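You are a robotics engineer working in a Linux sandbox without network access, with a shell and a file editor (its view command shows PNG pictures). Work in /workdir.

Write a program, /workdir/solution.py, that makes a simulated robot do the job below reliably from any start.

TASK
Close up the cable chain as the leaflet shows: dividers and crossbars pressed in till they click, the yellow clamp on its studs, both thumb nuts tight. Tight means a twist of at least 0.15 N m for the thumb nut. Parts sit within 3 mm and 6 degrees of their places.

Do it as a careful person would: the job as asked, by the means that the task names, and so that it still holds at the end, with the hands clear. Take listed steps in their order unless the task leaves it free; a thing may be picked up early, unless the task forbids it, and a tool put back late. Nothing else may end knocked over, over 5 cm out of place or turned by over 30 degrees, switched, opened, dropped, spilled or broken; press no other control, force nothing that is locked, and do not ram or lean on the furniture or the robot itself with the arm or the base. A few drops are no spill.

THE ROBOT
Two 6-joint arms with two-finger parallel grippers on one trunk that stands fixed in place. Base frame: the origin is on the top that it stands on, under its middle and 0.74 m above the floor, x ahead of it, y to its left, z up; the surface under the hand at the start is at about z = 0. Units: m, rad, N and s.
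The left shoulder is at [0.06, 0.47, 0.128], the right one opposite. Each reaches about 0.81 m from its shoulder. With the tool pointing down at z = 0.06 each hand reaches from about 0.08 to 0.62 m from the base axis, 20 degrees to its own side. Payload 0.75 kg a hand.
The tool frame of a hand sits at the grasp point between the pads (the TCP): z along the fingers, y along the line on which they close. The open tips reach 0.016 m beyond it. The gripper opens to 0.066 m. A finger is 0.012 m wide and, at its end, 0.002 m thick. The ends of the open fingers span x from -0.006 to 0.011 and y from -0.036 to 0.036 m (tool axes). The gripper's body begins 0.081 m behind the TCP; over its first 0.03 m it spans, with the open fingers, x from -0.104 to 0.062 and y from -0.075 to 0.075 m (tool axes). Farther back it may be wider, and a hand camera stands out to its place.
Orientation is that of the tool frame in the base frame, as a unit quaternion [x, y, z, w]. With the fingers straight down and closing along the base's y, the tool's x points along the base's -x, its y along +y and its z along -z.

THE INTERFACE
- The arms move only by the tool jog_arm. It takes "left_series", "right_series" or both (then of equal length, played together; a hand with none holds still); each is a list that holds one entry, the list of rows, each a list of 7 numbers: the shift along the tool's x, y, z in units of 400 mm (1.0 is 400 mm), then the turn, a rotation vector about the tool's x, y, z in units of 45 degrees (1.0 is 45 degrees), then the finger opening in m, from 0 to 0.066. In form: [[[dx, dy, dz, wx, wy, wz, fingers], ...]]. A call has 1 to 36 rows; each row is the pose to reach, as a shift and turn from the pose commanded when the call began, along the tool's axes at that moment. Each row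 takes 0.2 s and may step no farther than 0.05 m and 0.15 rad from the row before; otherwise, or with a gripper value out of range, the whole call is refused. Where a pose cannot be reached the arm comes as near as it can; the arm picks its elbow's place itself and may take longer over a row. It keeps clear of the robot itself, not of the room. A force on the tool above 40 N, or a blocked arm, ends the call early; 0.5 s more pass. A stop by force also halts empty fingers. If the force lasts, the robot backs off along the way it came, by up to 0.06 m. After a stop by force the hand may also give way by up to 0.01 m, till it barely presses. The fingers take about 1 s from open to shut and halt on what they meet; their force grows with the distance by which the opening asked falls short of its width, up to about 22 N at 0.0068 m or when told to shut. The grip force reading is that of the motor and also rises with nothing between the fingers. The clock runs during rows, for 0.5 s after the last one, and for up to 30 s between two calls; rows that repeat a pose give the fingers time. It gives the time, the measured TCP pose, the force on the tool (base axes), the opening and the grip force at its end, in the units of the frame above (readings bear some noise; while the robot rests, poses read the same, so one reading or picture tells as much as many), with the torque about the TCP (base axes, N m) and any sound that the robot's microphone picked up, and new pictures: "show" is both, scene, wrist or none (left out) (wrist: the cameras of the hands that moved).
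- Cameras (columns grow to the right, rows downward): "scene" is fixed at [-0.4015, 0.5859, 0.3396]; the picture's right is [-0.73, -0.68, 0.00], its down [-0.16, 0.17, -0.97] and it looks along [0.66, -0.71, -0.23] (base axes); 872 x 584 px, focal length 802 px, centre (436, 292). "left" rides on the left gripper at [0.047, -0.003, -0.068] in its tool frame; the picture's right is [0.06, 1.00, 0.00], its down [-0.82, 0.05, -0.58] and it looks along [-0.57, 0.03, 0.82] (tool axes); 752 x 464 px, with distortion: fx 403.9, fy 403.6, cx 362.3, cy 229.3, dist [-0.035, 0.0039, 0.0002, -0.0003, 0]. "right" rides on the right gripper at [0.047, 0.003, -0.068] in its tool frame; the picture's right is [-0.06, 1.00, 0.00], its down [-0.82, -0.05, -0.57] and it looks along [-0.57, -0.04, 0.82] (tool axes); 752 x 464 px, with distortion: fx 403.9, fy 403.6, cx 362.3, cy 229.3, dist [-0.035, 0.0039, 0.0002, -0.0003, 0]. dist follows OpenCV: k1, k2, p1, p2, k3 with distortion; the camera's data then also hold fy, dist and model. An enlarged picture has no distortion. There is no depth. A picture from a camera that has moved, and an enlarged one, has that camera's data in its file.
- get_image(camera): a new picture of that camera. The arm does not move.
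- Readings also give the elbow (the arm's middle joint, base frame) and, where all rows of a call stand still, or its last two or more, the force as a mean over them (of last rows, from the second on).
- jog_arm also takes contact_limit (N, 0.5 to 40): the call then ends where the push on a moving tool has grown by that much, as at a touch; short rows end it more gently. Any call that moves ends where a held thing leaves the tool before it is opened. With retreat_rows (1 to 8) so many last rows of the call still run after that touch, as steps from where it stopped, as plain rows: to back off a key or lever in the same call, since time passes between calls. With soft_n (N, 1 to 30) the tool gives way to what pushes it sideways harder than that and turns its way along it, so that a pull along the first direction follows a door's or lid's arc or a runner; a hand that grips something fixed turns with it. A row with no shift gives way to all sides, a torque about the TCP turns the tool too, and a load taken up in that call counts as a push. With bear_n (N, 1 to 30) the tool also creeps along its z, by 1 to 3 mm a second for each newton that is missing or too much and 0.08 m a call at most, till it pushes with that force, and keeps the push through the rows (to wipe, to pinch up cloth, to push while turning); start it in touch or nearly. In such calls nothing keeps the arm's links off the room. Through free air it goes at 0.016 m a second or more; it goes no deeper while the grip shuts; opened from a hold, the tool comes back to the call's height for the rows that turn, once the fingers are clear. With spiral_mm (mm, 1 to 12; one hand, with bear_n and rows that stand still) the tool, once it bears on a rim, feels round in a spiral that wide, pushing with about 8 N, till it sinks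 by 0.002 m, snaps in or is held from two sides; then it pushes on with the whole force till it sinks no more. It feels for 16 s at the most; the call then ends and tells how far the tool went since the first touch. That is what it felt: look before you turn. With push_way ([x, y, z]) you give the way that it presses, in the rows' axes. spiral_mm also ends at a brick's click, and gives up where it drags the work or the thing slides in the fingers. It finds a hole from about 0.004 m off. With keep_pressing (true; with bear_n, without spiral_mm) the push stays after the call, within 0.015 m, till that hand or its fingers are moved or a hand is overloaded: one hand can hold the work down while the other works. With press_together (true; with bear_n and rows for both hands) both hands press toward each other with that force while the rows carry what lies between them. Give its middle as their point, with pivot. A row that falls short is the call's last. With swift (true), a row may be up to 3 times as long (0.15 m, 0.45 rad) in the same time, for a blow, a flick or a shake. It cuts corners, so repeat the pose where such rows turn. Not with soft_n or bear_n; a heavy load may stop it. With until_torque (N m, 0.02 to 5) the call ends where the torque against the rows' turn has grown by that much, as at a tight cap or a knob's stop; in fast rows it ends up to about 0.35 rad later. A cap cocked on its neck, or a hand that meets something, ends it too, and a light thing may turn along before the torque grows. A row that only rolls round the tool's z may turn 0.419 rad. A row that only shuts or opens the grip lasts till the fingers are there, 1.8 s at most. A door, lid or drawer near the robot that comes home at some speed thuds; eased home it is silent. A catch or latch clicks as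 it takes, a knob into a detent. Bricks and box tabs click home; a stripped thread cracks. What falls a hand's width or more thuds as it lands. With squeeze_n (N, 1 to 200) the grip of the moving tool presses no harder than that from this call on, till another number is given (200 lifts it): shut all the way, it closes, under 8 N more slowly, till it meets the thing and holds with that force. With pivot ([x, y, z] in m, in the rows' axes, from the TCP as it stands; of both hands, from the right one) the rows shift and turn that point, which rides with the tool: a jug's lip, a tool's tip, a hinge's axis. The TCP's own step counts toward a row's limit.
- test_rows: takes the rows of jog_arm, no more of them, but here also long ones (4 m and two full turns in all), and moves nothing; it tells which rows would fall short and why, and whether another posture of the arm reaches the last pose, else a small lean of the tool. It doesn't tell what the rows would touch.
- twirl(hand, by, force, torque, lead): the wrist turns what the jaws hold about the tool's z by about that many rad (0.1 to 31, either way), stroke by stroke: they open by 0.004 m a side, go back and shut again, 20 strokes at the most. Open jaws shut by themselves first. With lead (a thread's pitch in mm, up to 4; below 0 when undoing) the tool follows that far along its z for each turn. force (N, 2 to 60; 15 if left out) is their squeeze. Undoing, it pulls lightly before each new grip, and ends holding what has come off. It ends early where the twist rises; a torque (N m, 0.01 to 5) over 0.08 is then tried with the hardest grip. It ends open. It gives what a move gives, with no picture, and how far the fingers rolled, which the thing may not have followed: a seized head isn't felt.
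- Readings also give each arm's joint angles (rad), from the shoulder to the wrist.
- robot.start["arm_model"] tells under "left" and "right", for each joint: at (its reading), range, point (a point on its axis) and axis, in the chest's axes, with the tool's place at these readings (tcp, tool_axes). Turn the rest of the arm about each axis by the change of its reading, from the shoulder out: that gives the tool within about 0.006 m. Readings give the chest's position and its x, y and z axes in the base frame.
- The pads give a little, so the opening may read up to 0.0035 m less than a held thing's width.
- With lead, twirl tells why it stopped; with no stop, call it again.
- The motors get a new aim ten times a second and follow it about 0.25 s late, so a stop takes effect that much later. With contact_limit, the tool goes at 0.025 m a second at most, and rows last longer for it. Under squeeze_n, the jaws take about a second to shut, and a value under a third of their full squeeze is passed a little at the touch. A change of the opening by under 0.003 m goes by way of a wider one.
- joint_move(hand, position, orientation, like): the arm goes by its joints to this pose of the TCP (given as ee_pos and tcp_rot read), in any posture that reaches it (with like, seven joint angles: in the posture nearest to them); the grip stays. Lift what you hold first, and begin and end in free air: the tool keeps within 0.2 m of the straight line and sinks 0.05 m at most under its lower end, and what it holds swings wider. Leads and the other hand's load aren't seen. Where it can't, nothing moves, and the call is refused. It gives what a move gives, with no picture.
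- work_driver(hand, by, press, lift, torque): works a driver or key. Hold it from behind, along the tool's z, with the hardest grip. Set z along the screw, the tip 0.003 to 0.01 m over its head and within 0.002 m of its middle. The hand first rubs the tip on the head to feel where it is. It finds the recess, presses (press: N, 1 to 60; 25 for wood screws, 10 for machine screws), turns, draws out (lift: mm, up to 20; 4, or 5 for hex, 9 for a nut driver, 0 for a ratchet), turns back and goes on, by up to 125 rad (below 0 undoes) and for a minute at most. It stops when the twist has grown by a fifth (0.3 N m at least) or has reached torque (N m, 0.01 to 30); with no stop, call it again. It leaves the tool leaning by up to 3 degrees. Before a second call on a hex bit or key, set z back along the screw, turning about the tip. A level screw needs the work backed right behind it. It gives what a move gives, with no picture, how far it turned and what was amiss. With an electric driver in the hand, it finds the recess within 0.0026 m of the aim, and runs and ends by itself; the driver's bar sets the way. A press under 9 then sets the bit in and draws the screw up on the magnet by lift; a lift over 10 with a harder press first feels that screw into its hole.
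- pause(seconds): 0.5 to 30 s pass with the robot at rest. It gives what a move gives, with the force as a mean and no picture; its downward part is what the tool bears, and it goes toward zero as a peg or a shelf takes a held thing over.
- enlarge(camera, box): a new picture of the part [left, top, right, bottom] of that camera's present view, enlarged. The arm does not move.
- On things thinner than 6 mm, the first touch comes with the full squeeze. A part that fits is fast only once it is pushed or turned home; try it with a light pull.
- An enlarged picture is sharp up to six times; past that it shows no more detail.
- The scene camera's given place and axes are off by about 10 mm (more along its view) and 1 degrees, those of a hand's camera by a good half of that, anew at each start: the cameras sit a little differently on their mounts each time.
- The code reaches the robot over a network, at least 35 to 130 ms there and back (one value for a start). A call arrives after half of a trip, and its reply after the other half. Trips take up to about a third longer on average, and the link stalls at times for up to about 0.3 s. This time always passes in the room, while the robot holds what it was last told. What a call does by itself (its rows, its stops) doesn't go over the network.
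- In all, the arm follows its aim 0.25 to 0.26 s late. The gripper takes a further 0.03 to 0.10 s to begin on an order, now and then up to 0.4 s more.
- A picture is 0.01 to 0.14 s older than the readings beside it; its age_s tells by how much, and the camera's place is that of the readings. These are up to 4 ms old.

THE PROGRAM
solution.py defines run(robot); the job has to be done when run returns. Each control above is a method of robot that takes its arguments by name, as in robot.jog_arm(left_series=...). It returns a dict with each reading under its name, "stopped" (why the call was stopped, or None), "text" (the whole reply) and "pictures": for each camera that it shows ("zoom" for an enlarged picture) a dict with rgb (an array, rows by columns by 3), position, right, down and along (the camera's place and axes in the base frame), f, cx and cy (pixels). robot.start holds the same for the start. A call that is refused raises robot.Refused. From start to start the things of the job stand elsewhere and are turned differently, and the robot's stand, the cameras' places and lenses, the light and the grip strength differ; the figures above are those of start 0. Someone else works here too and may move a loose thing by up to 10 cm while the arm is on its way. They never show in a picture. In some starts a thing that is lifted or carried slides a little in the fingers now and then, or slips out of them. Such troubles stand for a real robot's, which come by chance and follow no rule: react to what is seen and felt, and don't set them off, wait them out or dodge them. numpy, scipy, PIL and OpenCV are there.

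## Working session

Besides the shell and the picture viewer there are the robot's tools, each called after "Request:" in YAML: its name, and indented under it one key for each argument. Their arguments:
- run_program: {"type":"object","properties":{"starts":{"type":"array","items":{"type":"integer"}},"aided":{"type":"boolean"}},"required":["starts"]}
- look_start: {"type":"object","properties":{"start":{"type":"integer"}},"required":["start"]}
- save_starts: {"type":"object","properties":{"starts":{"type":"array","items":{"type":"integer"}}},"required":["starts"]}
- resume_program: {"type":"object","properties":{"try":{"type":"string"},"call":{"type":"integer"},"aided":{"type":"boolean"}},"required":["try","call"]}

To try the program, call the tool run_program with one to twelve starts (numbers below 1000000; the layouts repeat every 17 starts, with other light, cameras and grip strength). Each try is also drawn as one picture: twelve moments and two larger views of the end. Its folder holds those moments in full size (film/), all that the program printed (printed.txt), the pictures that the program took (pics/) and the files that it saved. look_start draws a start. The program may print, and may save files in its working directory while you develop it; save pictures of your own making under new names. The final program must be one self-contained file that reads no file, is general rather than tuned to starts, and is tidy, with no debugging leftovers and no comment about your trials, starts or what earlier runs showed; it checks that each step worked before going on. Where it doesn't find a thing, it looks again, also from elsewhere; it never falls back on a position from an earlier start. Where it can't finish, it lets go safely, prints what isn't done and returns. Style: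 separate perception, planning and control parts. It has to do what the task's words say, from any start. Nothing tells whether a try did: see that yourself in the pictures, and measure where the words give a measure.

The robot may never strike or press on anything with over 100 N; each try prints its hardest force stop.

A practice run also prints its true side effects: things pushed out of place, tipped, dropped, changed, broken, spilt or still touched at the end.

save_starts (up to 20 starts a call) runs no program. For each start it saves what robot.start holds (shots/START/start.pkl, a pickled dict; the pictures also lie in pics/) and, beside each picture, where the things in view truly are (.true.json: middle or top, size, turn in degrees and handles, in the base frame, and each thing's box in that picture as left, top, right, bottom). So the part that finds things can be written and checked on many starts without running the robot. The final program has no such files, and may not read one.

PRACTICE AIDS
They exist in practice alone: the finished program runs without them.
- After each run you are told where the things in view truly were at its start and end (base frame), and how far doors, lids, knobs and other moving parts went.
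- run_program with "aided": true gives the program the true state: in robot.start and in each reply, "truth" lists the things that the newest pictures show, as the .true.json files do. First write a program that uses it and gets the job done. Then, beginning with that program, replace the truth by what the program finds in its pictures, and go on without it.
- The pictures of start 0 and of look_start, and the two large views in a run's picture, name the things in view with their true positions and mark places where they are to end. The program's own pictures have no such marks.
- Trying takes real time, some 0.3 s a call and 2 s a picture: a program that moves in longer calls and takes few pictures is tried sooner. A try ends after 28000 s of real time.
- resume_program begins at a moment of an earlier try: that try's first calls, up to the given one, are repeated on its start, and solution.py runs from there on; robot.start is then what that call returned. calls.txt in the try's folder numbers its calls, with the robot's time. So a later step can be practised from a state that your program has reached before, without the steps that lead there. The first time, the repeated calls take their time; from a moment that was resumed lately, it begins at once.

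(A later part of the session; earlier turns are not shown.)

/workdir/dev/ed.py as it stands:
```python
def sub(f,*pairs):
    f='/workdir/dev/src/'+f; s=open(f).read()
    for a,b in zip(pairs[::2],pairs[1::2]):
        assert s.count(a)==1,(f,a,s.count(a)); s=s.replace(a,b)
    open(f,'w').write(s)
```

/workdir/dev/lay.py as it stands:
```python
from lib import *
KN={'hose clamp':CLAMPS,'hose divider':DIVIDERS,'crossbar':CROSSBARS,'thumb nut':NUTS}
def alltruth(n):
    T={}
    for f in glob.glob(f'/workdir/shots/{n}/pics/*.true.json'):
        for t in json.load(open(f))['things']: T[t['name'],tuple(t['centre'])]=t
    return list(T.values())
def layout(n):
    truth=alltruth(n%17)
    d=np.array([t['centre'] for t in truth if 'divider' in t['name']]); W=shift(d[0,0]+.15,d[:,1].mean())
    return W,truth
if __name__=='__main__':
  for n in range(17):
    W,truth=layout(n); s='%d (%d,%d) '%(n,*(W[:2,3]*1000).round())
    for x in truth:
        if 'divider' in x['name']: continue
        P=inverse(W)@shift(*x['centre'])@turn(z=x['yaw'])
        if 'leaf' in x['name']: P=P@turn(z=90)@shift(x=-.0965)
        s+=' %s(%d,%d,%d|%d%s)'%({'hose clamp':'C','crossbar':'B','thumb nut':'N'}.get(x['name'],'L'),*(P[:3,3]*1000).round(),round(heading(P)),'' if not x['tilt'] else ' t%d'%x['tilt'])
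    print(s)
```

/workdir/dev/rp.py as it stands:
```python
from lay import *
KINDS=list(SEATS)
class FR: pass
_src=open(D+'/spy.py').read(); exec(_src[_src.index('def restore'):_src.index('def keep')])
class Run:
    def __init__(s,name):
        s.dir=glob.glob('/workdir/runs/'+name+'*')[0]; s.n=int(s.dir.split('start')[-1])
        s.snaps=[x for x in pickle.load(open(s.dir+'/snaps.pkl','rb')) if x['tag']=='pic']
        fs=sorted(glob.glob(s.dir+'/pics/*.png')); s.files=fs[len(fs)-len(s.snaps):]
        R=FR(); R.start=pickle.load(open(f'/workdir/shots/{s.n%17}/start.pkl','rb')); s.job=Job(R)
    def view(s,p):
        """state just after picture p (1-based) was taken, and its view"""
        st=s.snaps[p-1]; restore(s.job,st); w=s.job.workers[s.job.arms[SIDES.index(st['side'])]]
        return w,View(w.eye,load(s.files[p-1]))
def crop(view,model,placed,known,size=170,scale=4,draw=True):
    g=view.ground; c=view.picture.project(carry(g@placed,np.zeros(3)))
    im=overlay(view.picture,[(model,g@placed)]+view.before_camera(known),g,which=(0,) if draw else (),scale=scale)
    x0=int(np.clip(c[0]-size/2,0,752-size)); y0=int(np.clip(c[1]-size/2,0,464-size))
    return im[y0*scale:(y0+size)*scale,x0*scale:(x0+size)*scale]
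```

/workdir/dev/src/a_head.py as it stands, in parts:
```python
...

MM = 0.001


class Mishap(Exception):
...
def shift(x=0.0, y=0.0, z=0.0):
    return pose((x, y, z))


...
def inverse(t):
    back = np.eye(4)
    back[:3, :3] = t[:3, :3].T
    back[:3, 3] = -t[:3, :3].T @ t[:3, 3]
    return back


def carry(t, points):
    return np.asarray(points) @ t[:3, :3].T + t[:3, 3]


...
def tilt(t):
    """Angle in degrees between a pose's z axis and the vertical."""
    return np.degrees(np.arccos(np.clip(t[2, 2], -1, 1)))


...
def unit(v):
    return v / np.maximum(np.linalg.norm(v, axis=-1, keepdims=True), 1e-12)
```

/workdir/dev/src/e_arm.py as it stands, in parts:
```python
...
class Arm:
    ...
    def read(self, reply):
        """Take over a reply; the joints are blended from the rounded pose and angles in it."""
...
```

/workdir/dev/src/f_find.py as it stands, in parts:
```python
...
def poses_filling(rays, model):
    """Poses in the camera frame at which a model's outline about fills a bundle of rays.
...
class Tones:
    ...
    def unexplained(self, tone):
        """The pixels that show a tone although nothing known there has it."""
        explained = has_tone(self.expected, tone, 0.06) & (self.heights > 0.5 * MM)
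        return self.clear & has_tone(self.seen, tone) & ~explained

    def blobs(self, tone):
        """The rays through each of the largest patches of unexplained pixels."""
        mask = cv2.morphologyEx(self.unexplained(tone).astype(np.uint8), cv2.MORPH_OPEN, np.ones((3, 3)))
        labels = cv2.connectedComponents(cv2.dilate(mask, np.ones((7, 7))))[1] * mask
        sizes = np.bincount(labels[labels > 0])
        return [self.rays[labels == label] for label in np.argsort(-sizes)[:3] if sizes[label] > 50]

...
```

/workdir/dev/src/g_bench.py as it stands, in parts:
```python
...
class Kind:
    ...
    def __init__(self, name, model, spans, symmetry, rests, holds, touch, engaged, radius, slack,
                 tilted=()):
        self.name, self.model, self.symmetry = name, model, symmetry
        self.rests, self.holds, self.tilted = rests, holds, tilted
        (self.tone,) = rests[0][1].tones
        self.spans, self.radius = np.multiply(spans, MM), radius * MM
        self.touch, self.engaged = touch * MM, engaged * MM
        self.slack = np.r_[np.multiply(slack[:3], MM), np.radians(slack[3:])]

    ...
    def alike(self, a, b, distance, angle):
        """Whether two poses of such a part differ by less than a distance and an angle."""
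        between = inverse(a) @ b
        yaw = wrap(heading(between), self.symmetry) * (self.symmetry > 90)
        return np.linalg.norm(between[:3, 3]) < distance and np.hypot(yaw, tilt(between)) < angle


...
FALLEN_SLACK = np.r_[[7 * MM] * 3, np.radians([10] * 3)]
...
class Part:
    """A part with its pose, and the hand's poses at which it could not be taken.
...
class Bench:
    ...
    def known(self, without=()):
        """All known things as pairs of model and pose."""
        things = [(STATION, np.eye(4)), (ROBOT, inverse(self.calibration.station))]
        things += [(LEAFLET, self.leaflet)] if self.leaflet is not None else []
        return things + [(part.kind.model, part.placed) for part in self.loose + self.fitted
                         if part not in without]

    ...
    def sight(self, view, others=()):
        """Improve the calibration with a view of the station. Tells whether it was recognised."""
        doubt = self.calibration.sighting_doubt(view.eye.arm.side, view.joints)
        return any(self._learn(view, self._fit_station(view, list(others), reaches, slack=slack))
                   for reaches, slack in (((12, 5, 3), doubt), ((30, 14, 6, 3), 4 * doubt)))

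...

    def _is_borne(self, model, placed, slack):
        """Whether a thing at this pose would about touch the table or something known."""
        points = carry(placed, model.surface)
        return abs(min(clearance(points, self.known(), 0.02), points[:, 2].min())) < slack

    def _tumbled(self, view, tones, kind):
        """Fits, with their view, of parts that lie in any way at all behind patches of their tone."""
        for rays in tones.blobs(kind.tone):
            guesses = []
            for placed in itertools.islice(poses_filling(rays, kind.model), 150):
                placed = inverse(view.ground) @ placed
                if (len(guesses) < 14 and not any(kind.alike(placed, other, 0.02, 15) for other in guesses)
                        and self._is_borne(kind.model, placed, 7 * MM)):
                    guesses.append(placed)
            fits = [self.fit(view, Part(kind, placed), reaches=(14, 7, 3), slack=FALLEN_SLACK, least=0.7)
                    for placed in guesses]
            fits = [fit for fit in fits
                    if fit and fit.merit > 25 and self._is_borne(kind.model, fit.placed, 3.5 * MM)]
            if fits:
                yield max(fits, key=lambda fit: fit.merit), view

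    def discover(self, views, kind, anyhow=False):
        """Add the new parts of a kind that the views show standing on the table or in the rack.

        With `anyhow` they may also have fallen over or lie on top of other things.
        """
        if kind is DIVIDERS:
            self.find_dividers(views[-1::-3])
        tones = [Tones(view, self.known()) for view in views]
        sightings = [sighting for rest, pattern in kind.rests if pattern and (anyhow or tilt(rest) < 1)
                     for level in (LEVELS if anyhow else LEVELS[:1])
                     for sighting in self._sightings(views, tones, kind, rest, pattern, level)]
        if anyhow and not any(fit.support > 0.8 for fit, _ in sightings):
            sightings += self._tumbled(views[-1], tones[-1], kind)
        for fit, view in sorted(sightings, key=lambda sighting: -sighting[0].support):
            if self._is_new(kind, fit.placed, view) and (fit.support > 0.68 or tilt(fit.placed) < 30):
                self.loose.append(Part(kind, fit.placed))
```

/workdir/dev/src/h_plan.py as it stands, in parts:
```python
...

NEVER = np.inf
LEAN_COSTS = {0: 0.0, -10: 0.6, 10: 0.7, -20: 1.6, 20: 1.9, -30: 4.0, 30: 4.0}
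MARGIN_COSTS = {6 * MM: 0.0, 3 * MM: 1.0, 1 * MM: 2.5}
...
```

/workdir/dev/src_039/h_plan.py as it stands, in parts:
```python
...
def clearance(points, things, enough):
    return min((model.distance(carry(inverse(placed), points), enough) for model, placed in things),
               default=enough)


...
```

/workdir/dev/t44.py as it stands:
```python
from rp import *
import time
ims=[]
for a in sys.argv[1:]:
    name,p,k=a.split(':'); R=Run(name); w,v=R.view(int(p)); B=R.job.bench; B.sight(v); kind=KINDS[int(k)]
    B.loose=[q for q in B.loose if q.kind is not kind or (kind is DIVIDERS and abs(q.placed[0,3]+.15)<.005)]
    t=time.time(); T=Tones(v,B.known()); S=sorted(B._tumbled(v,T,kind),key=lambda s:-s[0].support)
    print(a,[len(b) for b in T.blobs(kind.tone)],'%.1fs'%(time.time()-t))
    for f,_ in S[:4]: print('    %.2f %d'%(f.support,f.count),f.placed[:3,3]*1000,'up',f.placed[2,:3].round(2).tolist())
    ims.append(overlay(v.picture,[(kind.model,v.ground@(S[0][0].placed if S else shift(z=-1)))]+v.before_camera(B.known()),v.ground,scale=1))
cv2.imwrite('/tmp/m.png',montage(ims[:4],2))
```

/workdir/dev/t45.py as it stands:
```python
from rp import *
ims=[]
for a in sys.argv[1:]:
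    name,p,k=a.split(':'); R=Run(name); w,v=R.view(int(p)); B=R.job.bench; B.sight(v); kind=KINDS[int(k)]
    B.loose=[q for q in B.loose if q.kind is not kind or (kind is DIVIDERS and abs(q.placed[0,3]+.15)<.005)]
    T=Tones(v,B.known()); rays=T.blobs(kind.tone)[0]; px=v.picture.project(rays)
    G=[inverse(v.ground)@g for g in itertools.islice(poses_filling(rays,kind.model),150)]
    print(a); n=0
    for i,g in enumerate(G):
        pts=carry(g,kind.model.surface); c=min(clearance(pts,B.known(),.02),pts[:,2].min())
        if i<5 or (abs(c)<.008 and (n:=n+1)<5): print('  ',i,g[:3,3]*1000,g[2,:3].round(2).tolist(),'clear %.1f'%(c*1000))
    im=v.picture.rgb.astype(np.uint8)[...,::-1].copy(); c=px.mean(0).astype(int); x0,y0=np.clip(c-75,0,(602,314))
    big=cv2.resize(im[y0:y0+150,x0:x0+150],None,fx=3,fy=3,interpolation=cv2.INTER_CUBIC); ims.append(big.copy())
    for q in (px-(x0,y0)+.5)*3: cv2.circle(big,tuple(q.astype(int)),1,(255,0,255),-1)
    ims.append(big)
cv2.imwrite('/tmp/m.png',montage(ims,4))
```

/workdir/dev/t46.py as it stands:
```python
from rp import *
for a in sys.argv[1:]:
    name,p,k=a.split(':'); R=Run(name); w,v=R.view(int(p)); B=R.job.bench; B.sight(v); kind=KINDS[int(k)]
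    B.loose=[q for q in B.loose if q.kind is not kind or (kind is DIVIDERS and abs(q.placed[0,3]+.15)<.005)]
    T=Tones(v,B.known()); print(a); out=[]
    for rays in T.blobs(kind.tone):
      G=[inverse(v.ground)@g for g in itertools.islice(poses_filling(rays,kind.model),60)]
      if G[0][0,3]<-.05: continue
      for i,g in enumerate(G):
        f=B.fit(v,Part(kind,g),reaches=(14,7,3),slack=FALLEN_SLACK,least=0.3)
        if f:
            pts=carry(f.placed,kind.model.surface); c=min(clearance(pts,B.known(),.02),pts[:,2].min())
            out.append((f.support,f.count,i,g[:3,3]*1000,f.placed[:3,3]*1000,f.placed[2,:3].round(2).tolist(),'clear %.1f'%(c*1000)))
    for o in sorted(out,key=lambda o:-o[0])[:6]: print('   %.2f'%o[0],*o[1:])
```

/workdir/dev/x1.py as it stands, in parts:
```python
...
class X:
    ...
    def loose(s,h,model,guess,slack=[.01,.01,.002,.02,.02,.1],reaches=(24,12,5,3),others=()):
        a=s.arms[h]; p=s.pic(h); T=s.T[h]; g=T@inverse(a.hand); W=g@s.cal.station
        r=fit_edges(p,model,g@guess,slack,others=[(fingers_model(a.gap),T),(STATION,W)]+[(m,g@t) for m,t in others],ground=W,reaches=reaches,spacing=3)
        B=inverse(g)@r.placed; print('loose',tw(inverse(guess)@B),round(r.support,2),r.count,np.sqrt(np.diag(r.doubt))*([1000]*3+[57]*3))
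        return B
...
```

View /tmp/m.png

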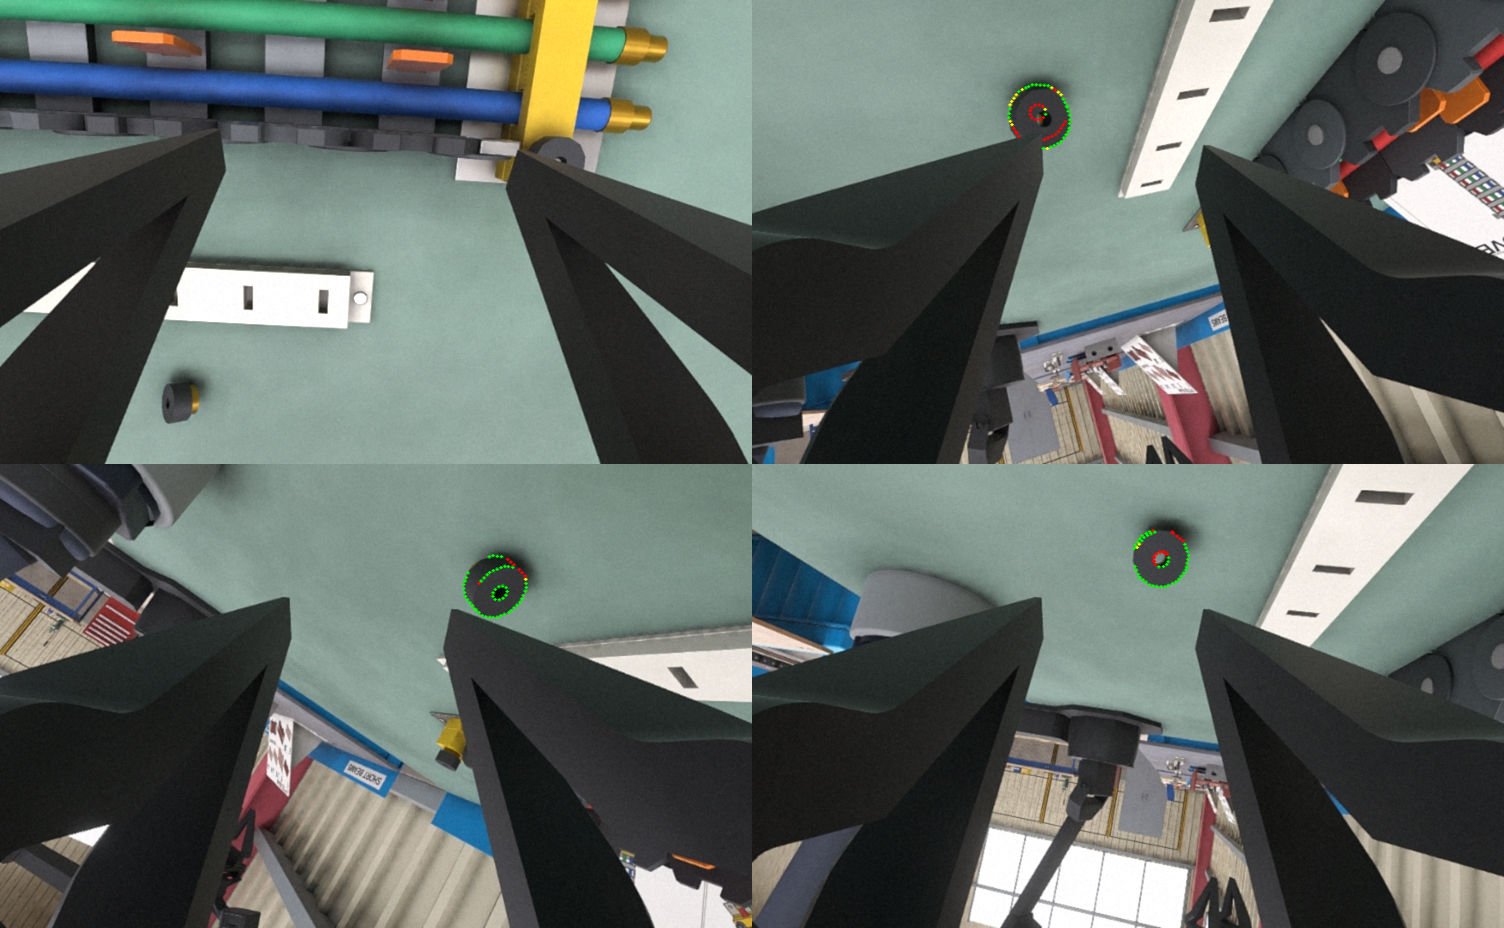

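```bash
cd /workdir/dev; python3 t44.py 045_start212:62:3 045_start212:64:3 045_start212:65:3 045_start212:66:3 045_start211:56:3 045_start211:57:3
cat > t48.py <<'E'
from rp import *
import time
rng=np.random.default_rng(0); n=0; t=time.time()
for name in sys.argv[1:]:
    R=Run(name)
    for p in rng.choice(np.arange(14,len(R.snaps)),8,replace=False):
        w,v=R.view(int(p)); B=R.job.bench
        if w.load: continue
        B.sight(v)
        for kind in KINDS:
            before=list(B.loose); B.last_lost[kind]=np.zeros(3); B.discover([v],kind,anyhow=True); n+=1
            for q in B.loose[len(before):]: print(name,p,kind.name,q.placed[:3,3]*1000,'tilt %.0f'%tilt(q.placed))
            B.loose=before
print(n,'calls %.1fs each'%((time.time()-t)/n))
E
timeout 550 python3 t48.py 038_start190 038_start195 038_start196 038_start197 039_start208
```

```text
045_start212:62:3 [240] 0.2s
045_start212:64:3 [204] 0.2s
045_start212:65:3 [480] 0.3s
045_start212:66:3 [602] 0.4s
    0.85 91 [-223.98  -22.69   11.37] up [-0.8, -0.09, 0.6]
045_start211:56:3 [213, 60] 0.3s
045_start211:57:3 [221] 0.3s
80 calls 0.3s each
```

```bash
cd /workdir/dev; cat > _e.py <<'E'
from ed import sub
sub('g_bench.py',"        (self.tone,) = rests[0][1].tones\n","        self.tones = {tone for _, pattern in rests if pattern for tone in pattern.tones}\n",
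"tones.blobs(kind.tone)","tones.blobs(kind.tones)","behind patches of their tone","behind patches of their tones")
sub('f_find.py','''    def blobs(self, tone):
        """The rays through each of the largest patches of unexplained pixels."""
        mask = cv2.morphologyEx(self.unexplained(tone).astype(np.uint8), cv2.MORPH_OPEN, np.ones((3, 3)))
''','''    def blobs(self, tones):
        """The rays through each of the largest patches of unexplained pixels in some tones."""
        mask = np.any([self.unexplained(tone) for tone in tones], 0).astype(np.uint8)
        mask = cv2.morphologyEx(mask, cv2.MORPH_OPEN, np.ones((3, 3)))
''')
E
python3 _e.py; python3 build.py; sed -i 's/kind.tone)/kind.tones)/' t44.py t45.py t46.py; python3 t44.py 045_start212:62:3 045_start212:64:3 045_start212:65:3 045_start212:66:3 045_start211:56:3 045_start211:57:3;  python3 t45.py 045_start212:62:3 045_start212:64:3 045_start211:56:3 045_start211:57:3 | cut -c1-80 | grep -v "^   [1-4] "
```

```text
built 2271
045_start212:62:3 [240] 0.2s
045_start212:64:3 [213] 0.2s
045_start212:65:3 [480] 0.3s
045_start212:66:3 [602] 0.4s
    0.85 91 [-223.98  -22.69   11.37] up [-0.8, -0.09, 0.6]
045_start211:56:3 [213, 60] 0.3s
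045_start211:57:3 [221] 0.4s
045_start212:62:3
   0 [-238.32  -17.23   -6.04] [-0.27, 0.82, 0.5] clear -17.8
045_start212:64:3
   0 [-234.5   -15.8     2.21] [-0.53, -0.76, -0.37] clear -11.9
   9 [-230.69  -17.89    6.63] [0.54, -0.68, -0.5] clear -7.7
   14 [-230.21  -18.24    7.2 ] [-0.09, 0.57, -0.82] clear -6.2
   18 [-231.77  -17.43    5.4 ] [0.45, -0.27, -0.85] clear -7.7
   20 [-232.01  -17.07    5.02] [0.26, 0.42, -0.87] clear -7.9
045_start211:56:3
   0 [ 104.56 -311.75  -15.06] [0.02, 0.99, -0.13] clear -28.0
045_start211:57:3
   0 [-144.28 -209.2    -2.42] [0.66, -0.13, -0.74] clear -16.3
```

View /tmp/m.png

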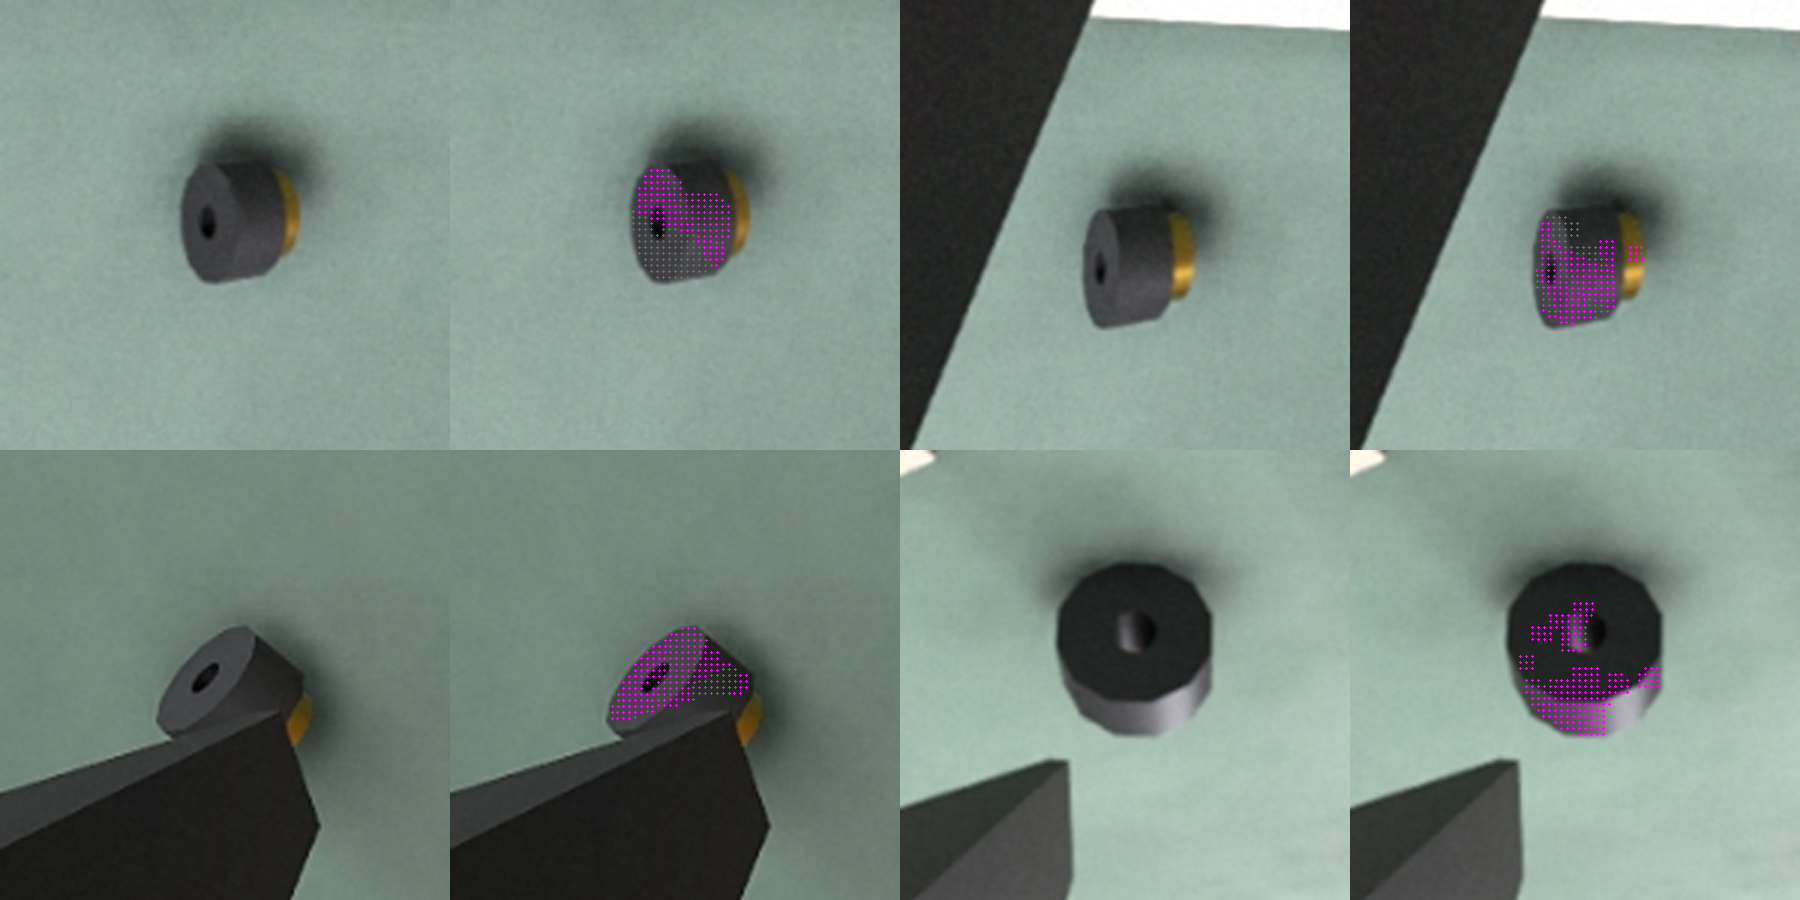

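```bash
cd /workdir/dev; python3 - <<'E'
s=open('src/g_bench.py').read()
a=s.index('    def _is_borne'); b=s.index('    def discover')
s=s[:a]+'''    def _room(self, model, placed):
        """How far a thing at this pose would be from the table and from all that is known."""
        points = carry(placed, model.surface)
        return min(clearance(points, self.known(), 0.02), points[:, 2].min())

    def _tumbled(self, view, tones, kind):
        """Fits, with their view, of parts that lie in any way at all behind patches of their tone."""
        camera = inverse(view.ground)
        for rays in tones.blobs(kind.tone):
            guesses, fits = [], []
            for placed in poses_filling(rays, kind.model):
                if not any(kind.alike(placed, other, NEVER, 22) for other in guesses):
                    guesses.append(placed)
                if len(guesses) == 36:
                    break
            for placed in camera @ guesses:
                nearer = unit((camera - placed)[:3, 3])
                for _ in range(4):
                    placed = shift(*nearer * max(0.0, -self._room(kind.model, placed) - MM)) @ placed
                fit = self.fit(view, Part(kind, placed), reaches=(14, 7, 3), slack=FALLEN_SLACK, least=0.7)
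                if fit and fit.merit > 25 and abs(self._room(kind.model, fit.placed)) < 3.5 * MM:
                    fits.append(fit)
            if fits:
                yield max(fits, key=lambda fit: fit.merit), view

'''+s[b:]
s=s.replace("        self.tones = {tone for _, pattern in rests if pattern for tone in pattern.tones}\n","        (self.tone,) = rests[0][1].tones\n")
open('src/g_bench.py','w').write(s)
from ed import sub
sub('f_find.py','''    def blobs(self, tones):
        """The rays through each of the largest patches of unexplained pixels in some tones."""
        mask = np.any([self.unexplained(tone) for tone in tones], 0).astype(np.uint8)
        mask = cv2.morphologyEx(mask, cv2.MORPH_OPEN, np.ones((3, 3)))
''','''    def blobs(self, tone):
        """The rays through each of the largest patches of unexplained pixels."""
        mask = cv2.morphologyEx(self.unexplained(tone).astype(np.uint8), cv2.MORPH_OPEN, np.ones((3, 3)))
''')
sub('h_plan.py',"NEVER = np.inf\n","")
sub('a_head.py',"MM = 0.001\n","MM = 0.001\nNEVER = np.inf\n")
E
python3 build.py; sed -i 's/kind.tones)/kind.tone)/' t44.py t45.py t46.py; python3 t44.py 045_start212:62:3 045_start212:64:3 045_start212:65:3 045_start212:66:3 045_start211:56:3 045_start211:57:3 044_start209:38:0 044_start209:39:0 044_start209:40:0 044_start209:69:0 044_start210:37:0 044_start210:41:0 045_start213:15:0 045_start213:18:0 045_start213:26:0
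```

```text
built 2274
045_start212:62:3 [240] 0.9s
    0.97 78 [-224.65  -22.26   10.99] up [-0.79, -0.05, 0.61]
045_start212:64:3 [204] 1.0s
    0.95 73 [-226.82  -20.92    8.57] up [-0.6, 0.52, 0.61]
045_start212:65:3 [480] 1.1s
    0.81 81 [-224.23  -23.02   11.  ] up [0.78, 0.11, 0.62]
045_start212:66:3 [602] 1.1s
    0.86 86 [-223.58  -23.26   10.84] up [-0.45, -0.66, 0.6]
045_start211:56:3 [213, 60] 2.1s
    1.00 60 [  96.79 -297.61   11.03] up [-0.79, 0.09, 0.6]
045_start211:57:3 [221] 1.2s
    0.84 90 [-130.31 -183.57   11.17] up [0.63, 0.78, -0.01]
044_start209:38:0 [582, 282] 2.1s
    0.98 107 [  10.68 -144.86   35.01] up [0.77, 0.13, -0.62]
    0.80 95 [-95.43 -47.02   5.16] up [0.03, 1.0, 0.02]
044_start209:39:0 [706] 1.2s
    0.80 116 [  11.07 -145.75   32.54] up [-0.8, -0.13, -0.58]
044_start209:40:0 [390, 315] 2.1s
    1.00 48 [-95.88 -47.42   3.83] up [-0.07, 0.99, 0.11]
    0.95 106 [  10.77 -144.82   34.47] up [0.78, 0.13, -0.61]
044_start209:69:0 [963, 260, 126] 3.6s
    0.78 62 [  10.38 -144.58   34.04] up [0.82, 0.13, -0.56]
044_start210:37:0 [1157] 1.2s
    0.89 88 [  -5.18 -178.47   25.03] up [0.0, 0.95, 0.3]
044_start210:41:0 [1708] 1.3s
    0.81 160 [  -5.09 -178.28   24.61] up [-0.02, -0.98, 0.2]
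045_start213:15:0 [227] 1.1s
    1.00 89 [22.93 93.92 36.07] up [-1.0, -0.03, -0.05]
045_start213:18:0 [486] 1.2s
    0.97 101 [19.54 94.45 41.16] up [0.68, 0.02, -0.73]
045_start213:26:0 [569] 1.3s
    0.97 161 [21.65 94.29 34.14] up [0.98, 0.02, 0.2]
```

```bash
cd /workdir/dev && ls && wc -l src/*.py && cat build.py && cat spy.py && cat m1.py && ls /workdir | head -80
```

```text
_e.py
ap.sh
ba.py
ba0.pkl
ba1.pkl
base.py
bp.py
build.py
cov.py
d1.py
e1.py
e10.py
e11.py
e12.py
e13.py
e2.py
e3.py
e4.py
e5.py
e6.py
e7.py
e8.py
e9.py
ed.py
ev.py
fing.py
geo.py
kin0.py
lags.py
lay.py
lg.py
lib.py
m1.py
montage.py
plot.py
res.py
rp.py
s1.py
sl.py
spy.py
src
src_035
src_038
src_039
src_old
sv.py
t1.py
t10.py
t11.py
t12.py
t13.py
t14.py
t15.py
t16.py
t17.py
t18.py
t19.py
t2.py
t20.py
t21.py
t22.py
t23.py
t24.py
t25.py
t26.py
t27.py
t3.py
t30.py
t31.py
t32.py
t33.py
t34.py
t35.py
t36.py
t37.py
t4.py
t40.py
t41.py
t42.py
t43.py
t44.py
t45.py
t46.py
t47.py
t48.py
t5.py
t6.py
t7.py
t8.py
t9.py
tc.sh
x1.py
    89 src/a_head.py
   108 src/b_solid.py
    90 src/c_models.py
   264 src/d_vision.py
   394 src/e_arm.py
   225 src/f_find.py
   288 src/g_bench.py
   304 src/h_plan.py
   248 src/i_skill.py
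   264 src/j_job.py
  2274 total
import glob,sys,os
D=os.path.dirname(os.path.abspath(__file__))
text=''.join(open(f).read() for f in sorted(glob.glob(D+'/src/*.py')))
for f in sys.argv[1:]: text+='\n\n'+open(D+'/'+f).read()
open(D+'/../solution.py','w').write(text.rstrip()+'\n')
compile(text,'solution.py','exec'); print('built',len(text.splitlines()))
import pickle, time, traceback
np.set_printoptions(precision=1,suppress=True,linewidth=220)
def tw(t): v=twist_of(t); return np.r_[v[:3]*1000,np.degrees(v[3:])]
def extra(r):
    return ' | '.join(l for l in r['text'].split('\n') if not l.startswith(('left_','right_','stopped','chest','time_s','left joints','right joints')))
TRACE=open('trace.txt','w'); SPY=None; LIMIT=1400
def say(*a):
    print('[%d %.0fs p%d]'%(len(SPY.log),SPY.last['time_s'],SPY.pics),*a,file=TRACE,flush=True)
class Spy:
    def __init__(s,r):
        global SPY; SPY=s; s._r=r; s.start=r.start; s.Refused=r.Refused; s.log=[]; s.last=r.start; s.pics=0
    def __getattr__(s,name):
        def call(**kw):
            if s.last['time_s']>LIMIT: raise TimeoutError
            r=getattr(s._r,name)(**kw); s.last=r if 'time_s' in r else s.last; s.pics+=len(r.get('pictures',{}))
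            s.log.append((name,kw,{**{k:v for k,v in r.items() if k!='pictures'},'shown':list(r.get('pictures',{}))}))
            if name not in('get_image','test_rows') and (r['stopped'] or 'heard' in r['text'] or 'reach' in r['text']): say('   !',(r['stopped'] or '')[:90],extra(r)[:160] if not r['stopped'] else r.get('heard'))
            return r
        return call
    def save(s): pickle.dump(s.log,open('log.pkl','wb'))
def hook(cls,name,after=None,before=None):
    f=getattr(cls,name)
    def g(self,*a,**k):
        if before: before(self,*a,**k)
        r=f(self,*a,**k)
        if after: after(self,r,*a,**k)
        return r
    setattr(cls,name,g)
KINDS=list(SEATS); SNAPS=[]; JOB=None
def state(job):
    c=job.calibration; b=job.bench; P=lambda L:[(KINDS.index(p.kind),p.placed,p.failed_holds) for p in L]
    return dict(cal=(c.state.copy(),c.doubt.copy(),c.first_guess,dict(c.last_joints)),loose=P(b.loose),fitted=P(b.fitted),leaflet=b.leaflet,
        arms=[dict(opening=a.opening,bias=a.bias.copy(),command=a.command,joints=a.joints,gap=a.gap) for a in job.arms],
        workers=[(w.eye.mount,w.load and KINDS.index(w.load.kind),w.grip) for w in job.workers.values()],busy=job.busy and job.arms.index(job.busy.arm),
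        sounds=list(job.ear.sounds),call=len(SPY.log),pic=SPY.pics)
def restore(job,st):
    c=job.calibration; b=job.bench; c.state,c.doubt,c.first_guess,c.last_joints=pickle.loads(pickle.dumps(st['cal']))
    def P(L):
        out=[]
        for k,pl,f in L: out.append(Part(KINDS[k],pl)); out[-1].failed_holds=list(f)
        return out
    b.loose,b.fitted,b.leaflet=P(st['loose']),P(st['fitted']),st['leaflet']
    job.ear.sounds[:]=st.get('sounds',['snap']*sum(p.kind in CLICKING for p in b.fitted))
    for a,d in zip(job.arms,st['arms']): a.__dict__.update(pickle.loads(pickle.dumps(d)))
    for w,(m,l,g) in zip(job.workers.values(),st['workers']): w.eye.mount,w.grip=m,g; w.load=None if l is None else Part(KINDS[l],np.eye(4))
    job.busy=None if st['busy'] is None else job.workers[job.arms[st['busy']]]
    for k,seats in job.open_seats.items(): seats[:]=[s for s in seats if not any(p.kind is k and np.allclose(p.placed[:3,3],s[:3,3],atol=.004) for p in b.fitted)]
def keep(job): global JOB; JOB=job
hook(Job,'__init__',lambda j,r,*a: keep(j))
hook(Eye,'shoot',lambda e,r: SNAPS.append(dict(state(JOB),side=e.arm.side,tag='pic')))
def _fit_part(j,kind,seat): SNAPS.append(dict(state(j),tag='part')); say('=====',kind.name,seat[:3,3]*1000)
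hook(Job,'fit_part',before=_fit_part)
hook(Job,'survey',lambda j,r: say('survey',tw(j.calibration.station),[j.bench.missing(k) for k in KINDS],'leaflet',None if j.bench.leaflet is None else tw(j.bench.leaflet),*['\n    %s %s'%(p.kind.name,tw(p.placed)) for p in j.bench.loose if p.kind is not DIVIDERS]))
def _learn(b,view,fit):
    if fit.count: say('    sight %.2f %d'%(fit.support,fit.count),tw(inverse(fit.placed)@view.hand)[:3]-tw(view.hand)[:3])
hook(Bench,'_learn',before=_learn)
hook(Bench,'fit',lambda b,r,view,part,*a,**k: b.calibration.last_joints and JOB.busy and say('    fit',part.kind.name,*(('%.2f %d'%(r.support,r.count),'at',r.placed[:3,3]*1000,'change',tw(inverse(part.placed)@r.placed)) if r else ('NONE at',part.placed[:3,3]*1000))))
hook(Worker,'approach',before=lambda w,p: say(' approach',w.arm.side,'cost %.1f margin %.0f final %s'%(p.cost,p.margin*1000,p.final),'part',p.part.placed[:3,3]*1000,'yaw %.0f>%.0f lean %.0f'%(heading(p.grasp@DOWN),heading(p.goal@inverse(p.grip)@DOWN),np.degrees(np.arcsin((p.goal@inverse(p.grip))[2,0])))))
hook(Worker,'pick',lambda w,r,p: say(' picked gap %.1f'%(w.arm.gap*1000),tw(w.grip@inverse(p.grip))))
GOAL=None
def _ins(w,goal): global GOAL; GOAL=goal
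hook(Worker,'insert',before=_ins); hook(Worker,'lay_down',before=_ins)
def _rel(a):
    w=JOB.workers[a]
    return ('load',np.r_[(a.hand@w.grip-GOAL)[:3,3]*1000,np.degrees(rotvec_of(a.hand@w.grip@inverse(GOAL)))]) if w.load and GOAL is not None else ('tips',a.fingertips*1000)
N0=0
def _aim0(a,*x,**k): global N0; N0=len(SPY.log)
hook(Arm,'aim',lambda a,r,held,goal,radius,**k: say('    aim %d calls'%(len(SPY.log)-N0),a.landing(held,goal,radius)[0]*1000),_aim0)
hook(Arm,'sink',lambda a,r,depth,force=0: say('    sink %.1f %dN'%(depth*1000,force),*_rel(a),'F',np.array(a.reply[a.side+'_wrist_force'])))
hook(Arm,'roll',lambda a,r,angle,**k: angle>0 and say('    roll',r,'j %.2f twist %.2f gap %.1f'%(a.joints[5],a.twist,a.gap*1000),carry(a.hand,(0,0,.016))*1000))
hook(Worker,'tighten',lambda w,r: say('  tighten',r,'twist %.2f'%w.arm.twist))
for _n in ('release','lay_down','press_on','inspect','screw'): hook(Worker,_n,before=lambda w,*a,_n=_n: say(' ',_n))
hook(Job,'recover',before=lambda j: say(' RECOVER')); hook(Job,'search',before=lambda j,k,n: say(' SEARCH',k.name,j.bench.last_lost.get(k,BEHIND_CHAIN)*1000))
_mi=Mishap.__init__
def _mishap(s,*a): _mi(s,*a); say(' MISHAP',*a)
Mishap.__init__=_mishap
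_attempt=attempt
def attempt(step,*a):
    r=_attempt(step,*a)
    if isinstance(r,ValueError): say('ValueError',''.join(traceback.format_exception(r)))
    return r
_run=run
def run(robot):
    robot=Spy(robot); t=time.process_time()
    try: (globals().get('go') or _run)(robot)
    except Exception as e: say(traceback.format_exc()); print('CRASH',repr(e))
    finally:
        robot.save(); pickle.dump(SNAPS,open('snaps.pkl','wb')); print('calls',len(robot.log),'pics',robot.pics,'cpu %.0f'%(time.process_time()-t))
hook(Arm,'move',lambda a,r,*h,**k: say('    move',a.side[0],'off',(a.hand-h[-1])[:3,3]*1000,'bias',(a.bias*1000).round()))
hook(Arm,'meets_itself',lambda a,r,h: r and say('    self-collision',h[:3,3]*1000))
TRIES=4
SEARCH_STOPS=12
dev
pics
runs
shots
solution.py
start0
```

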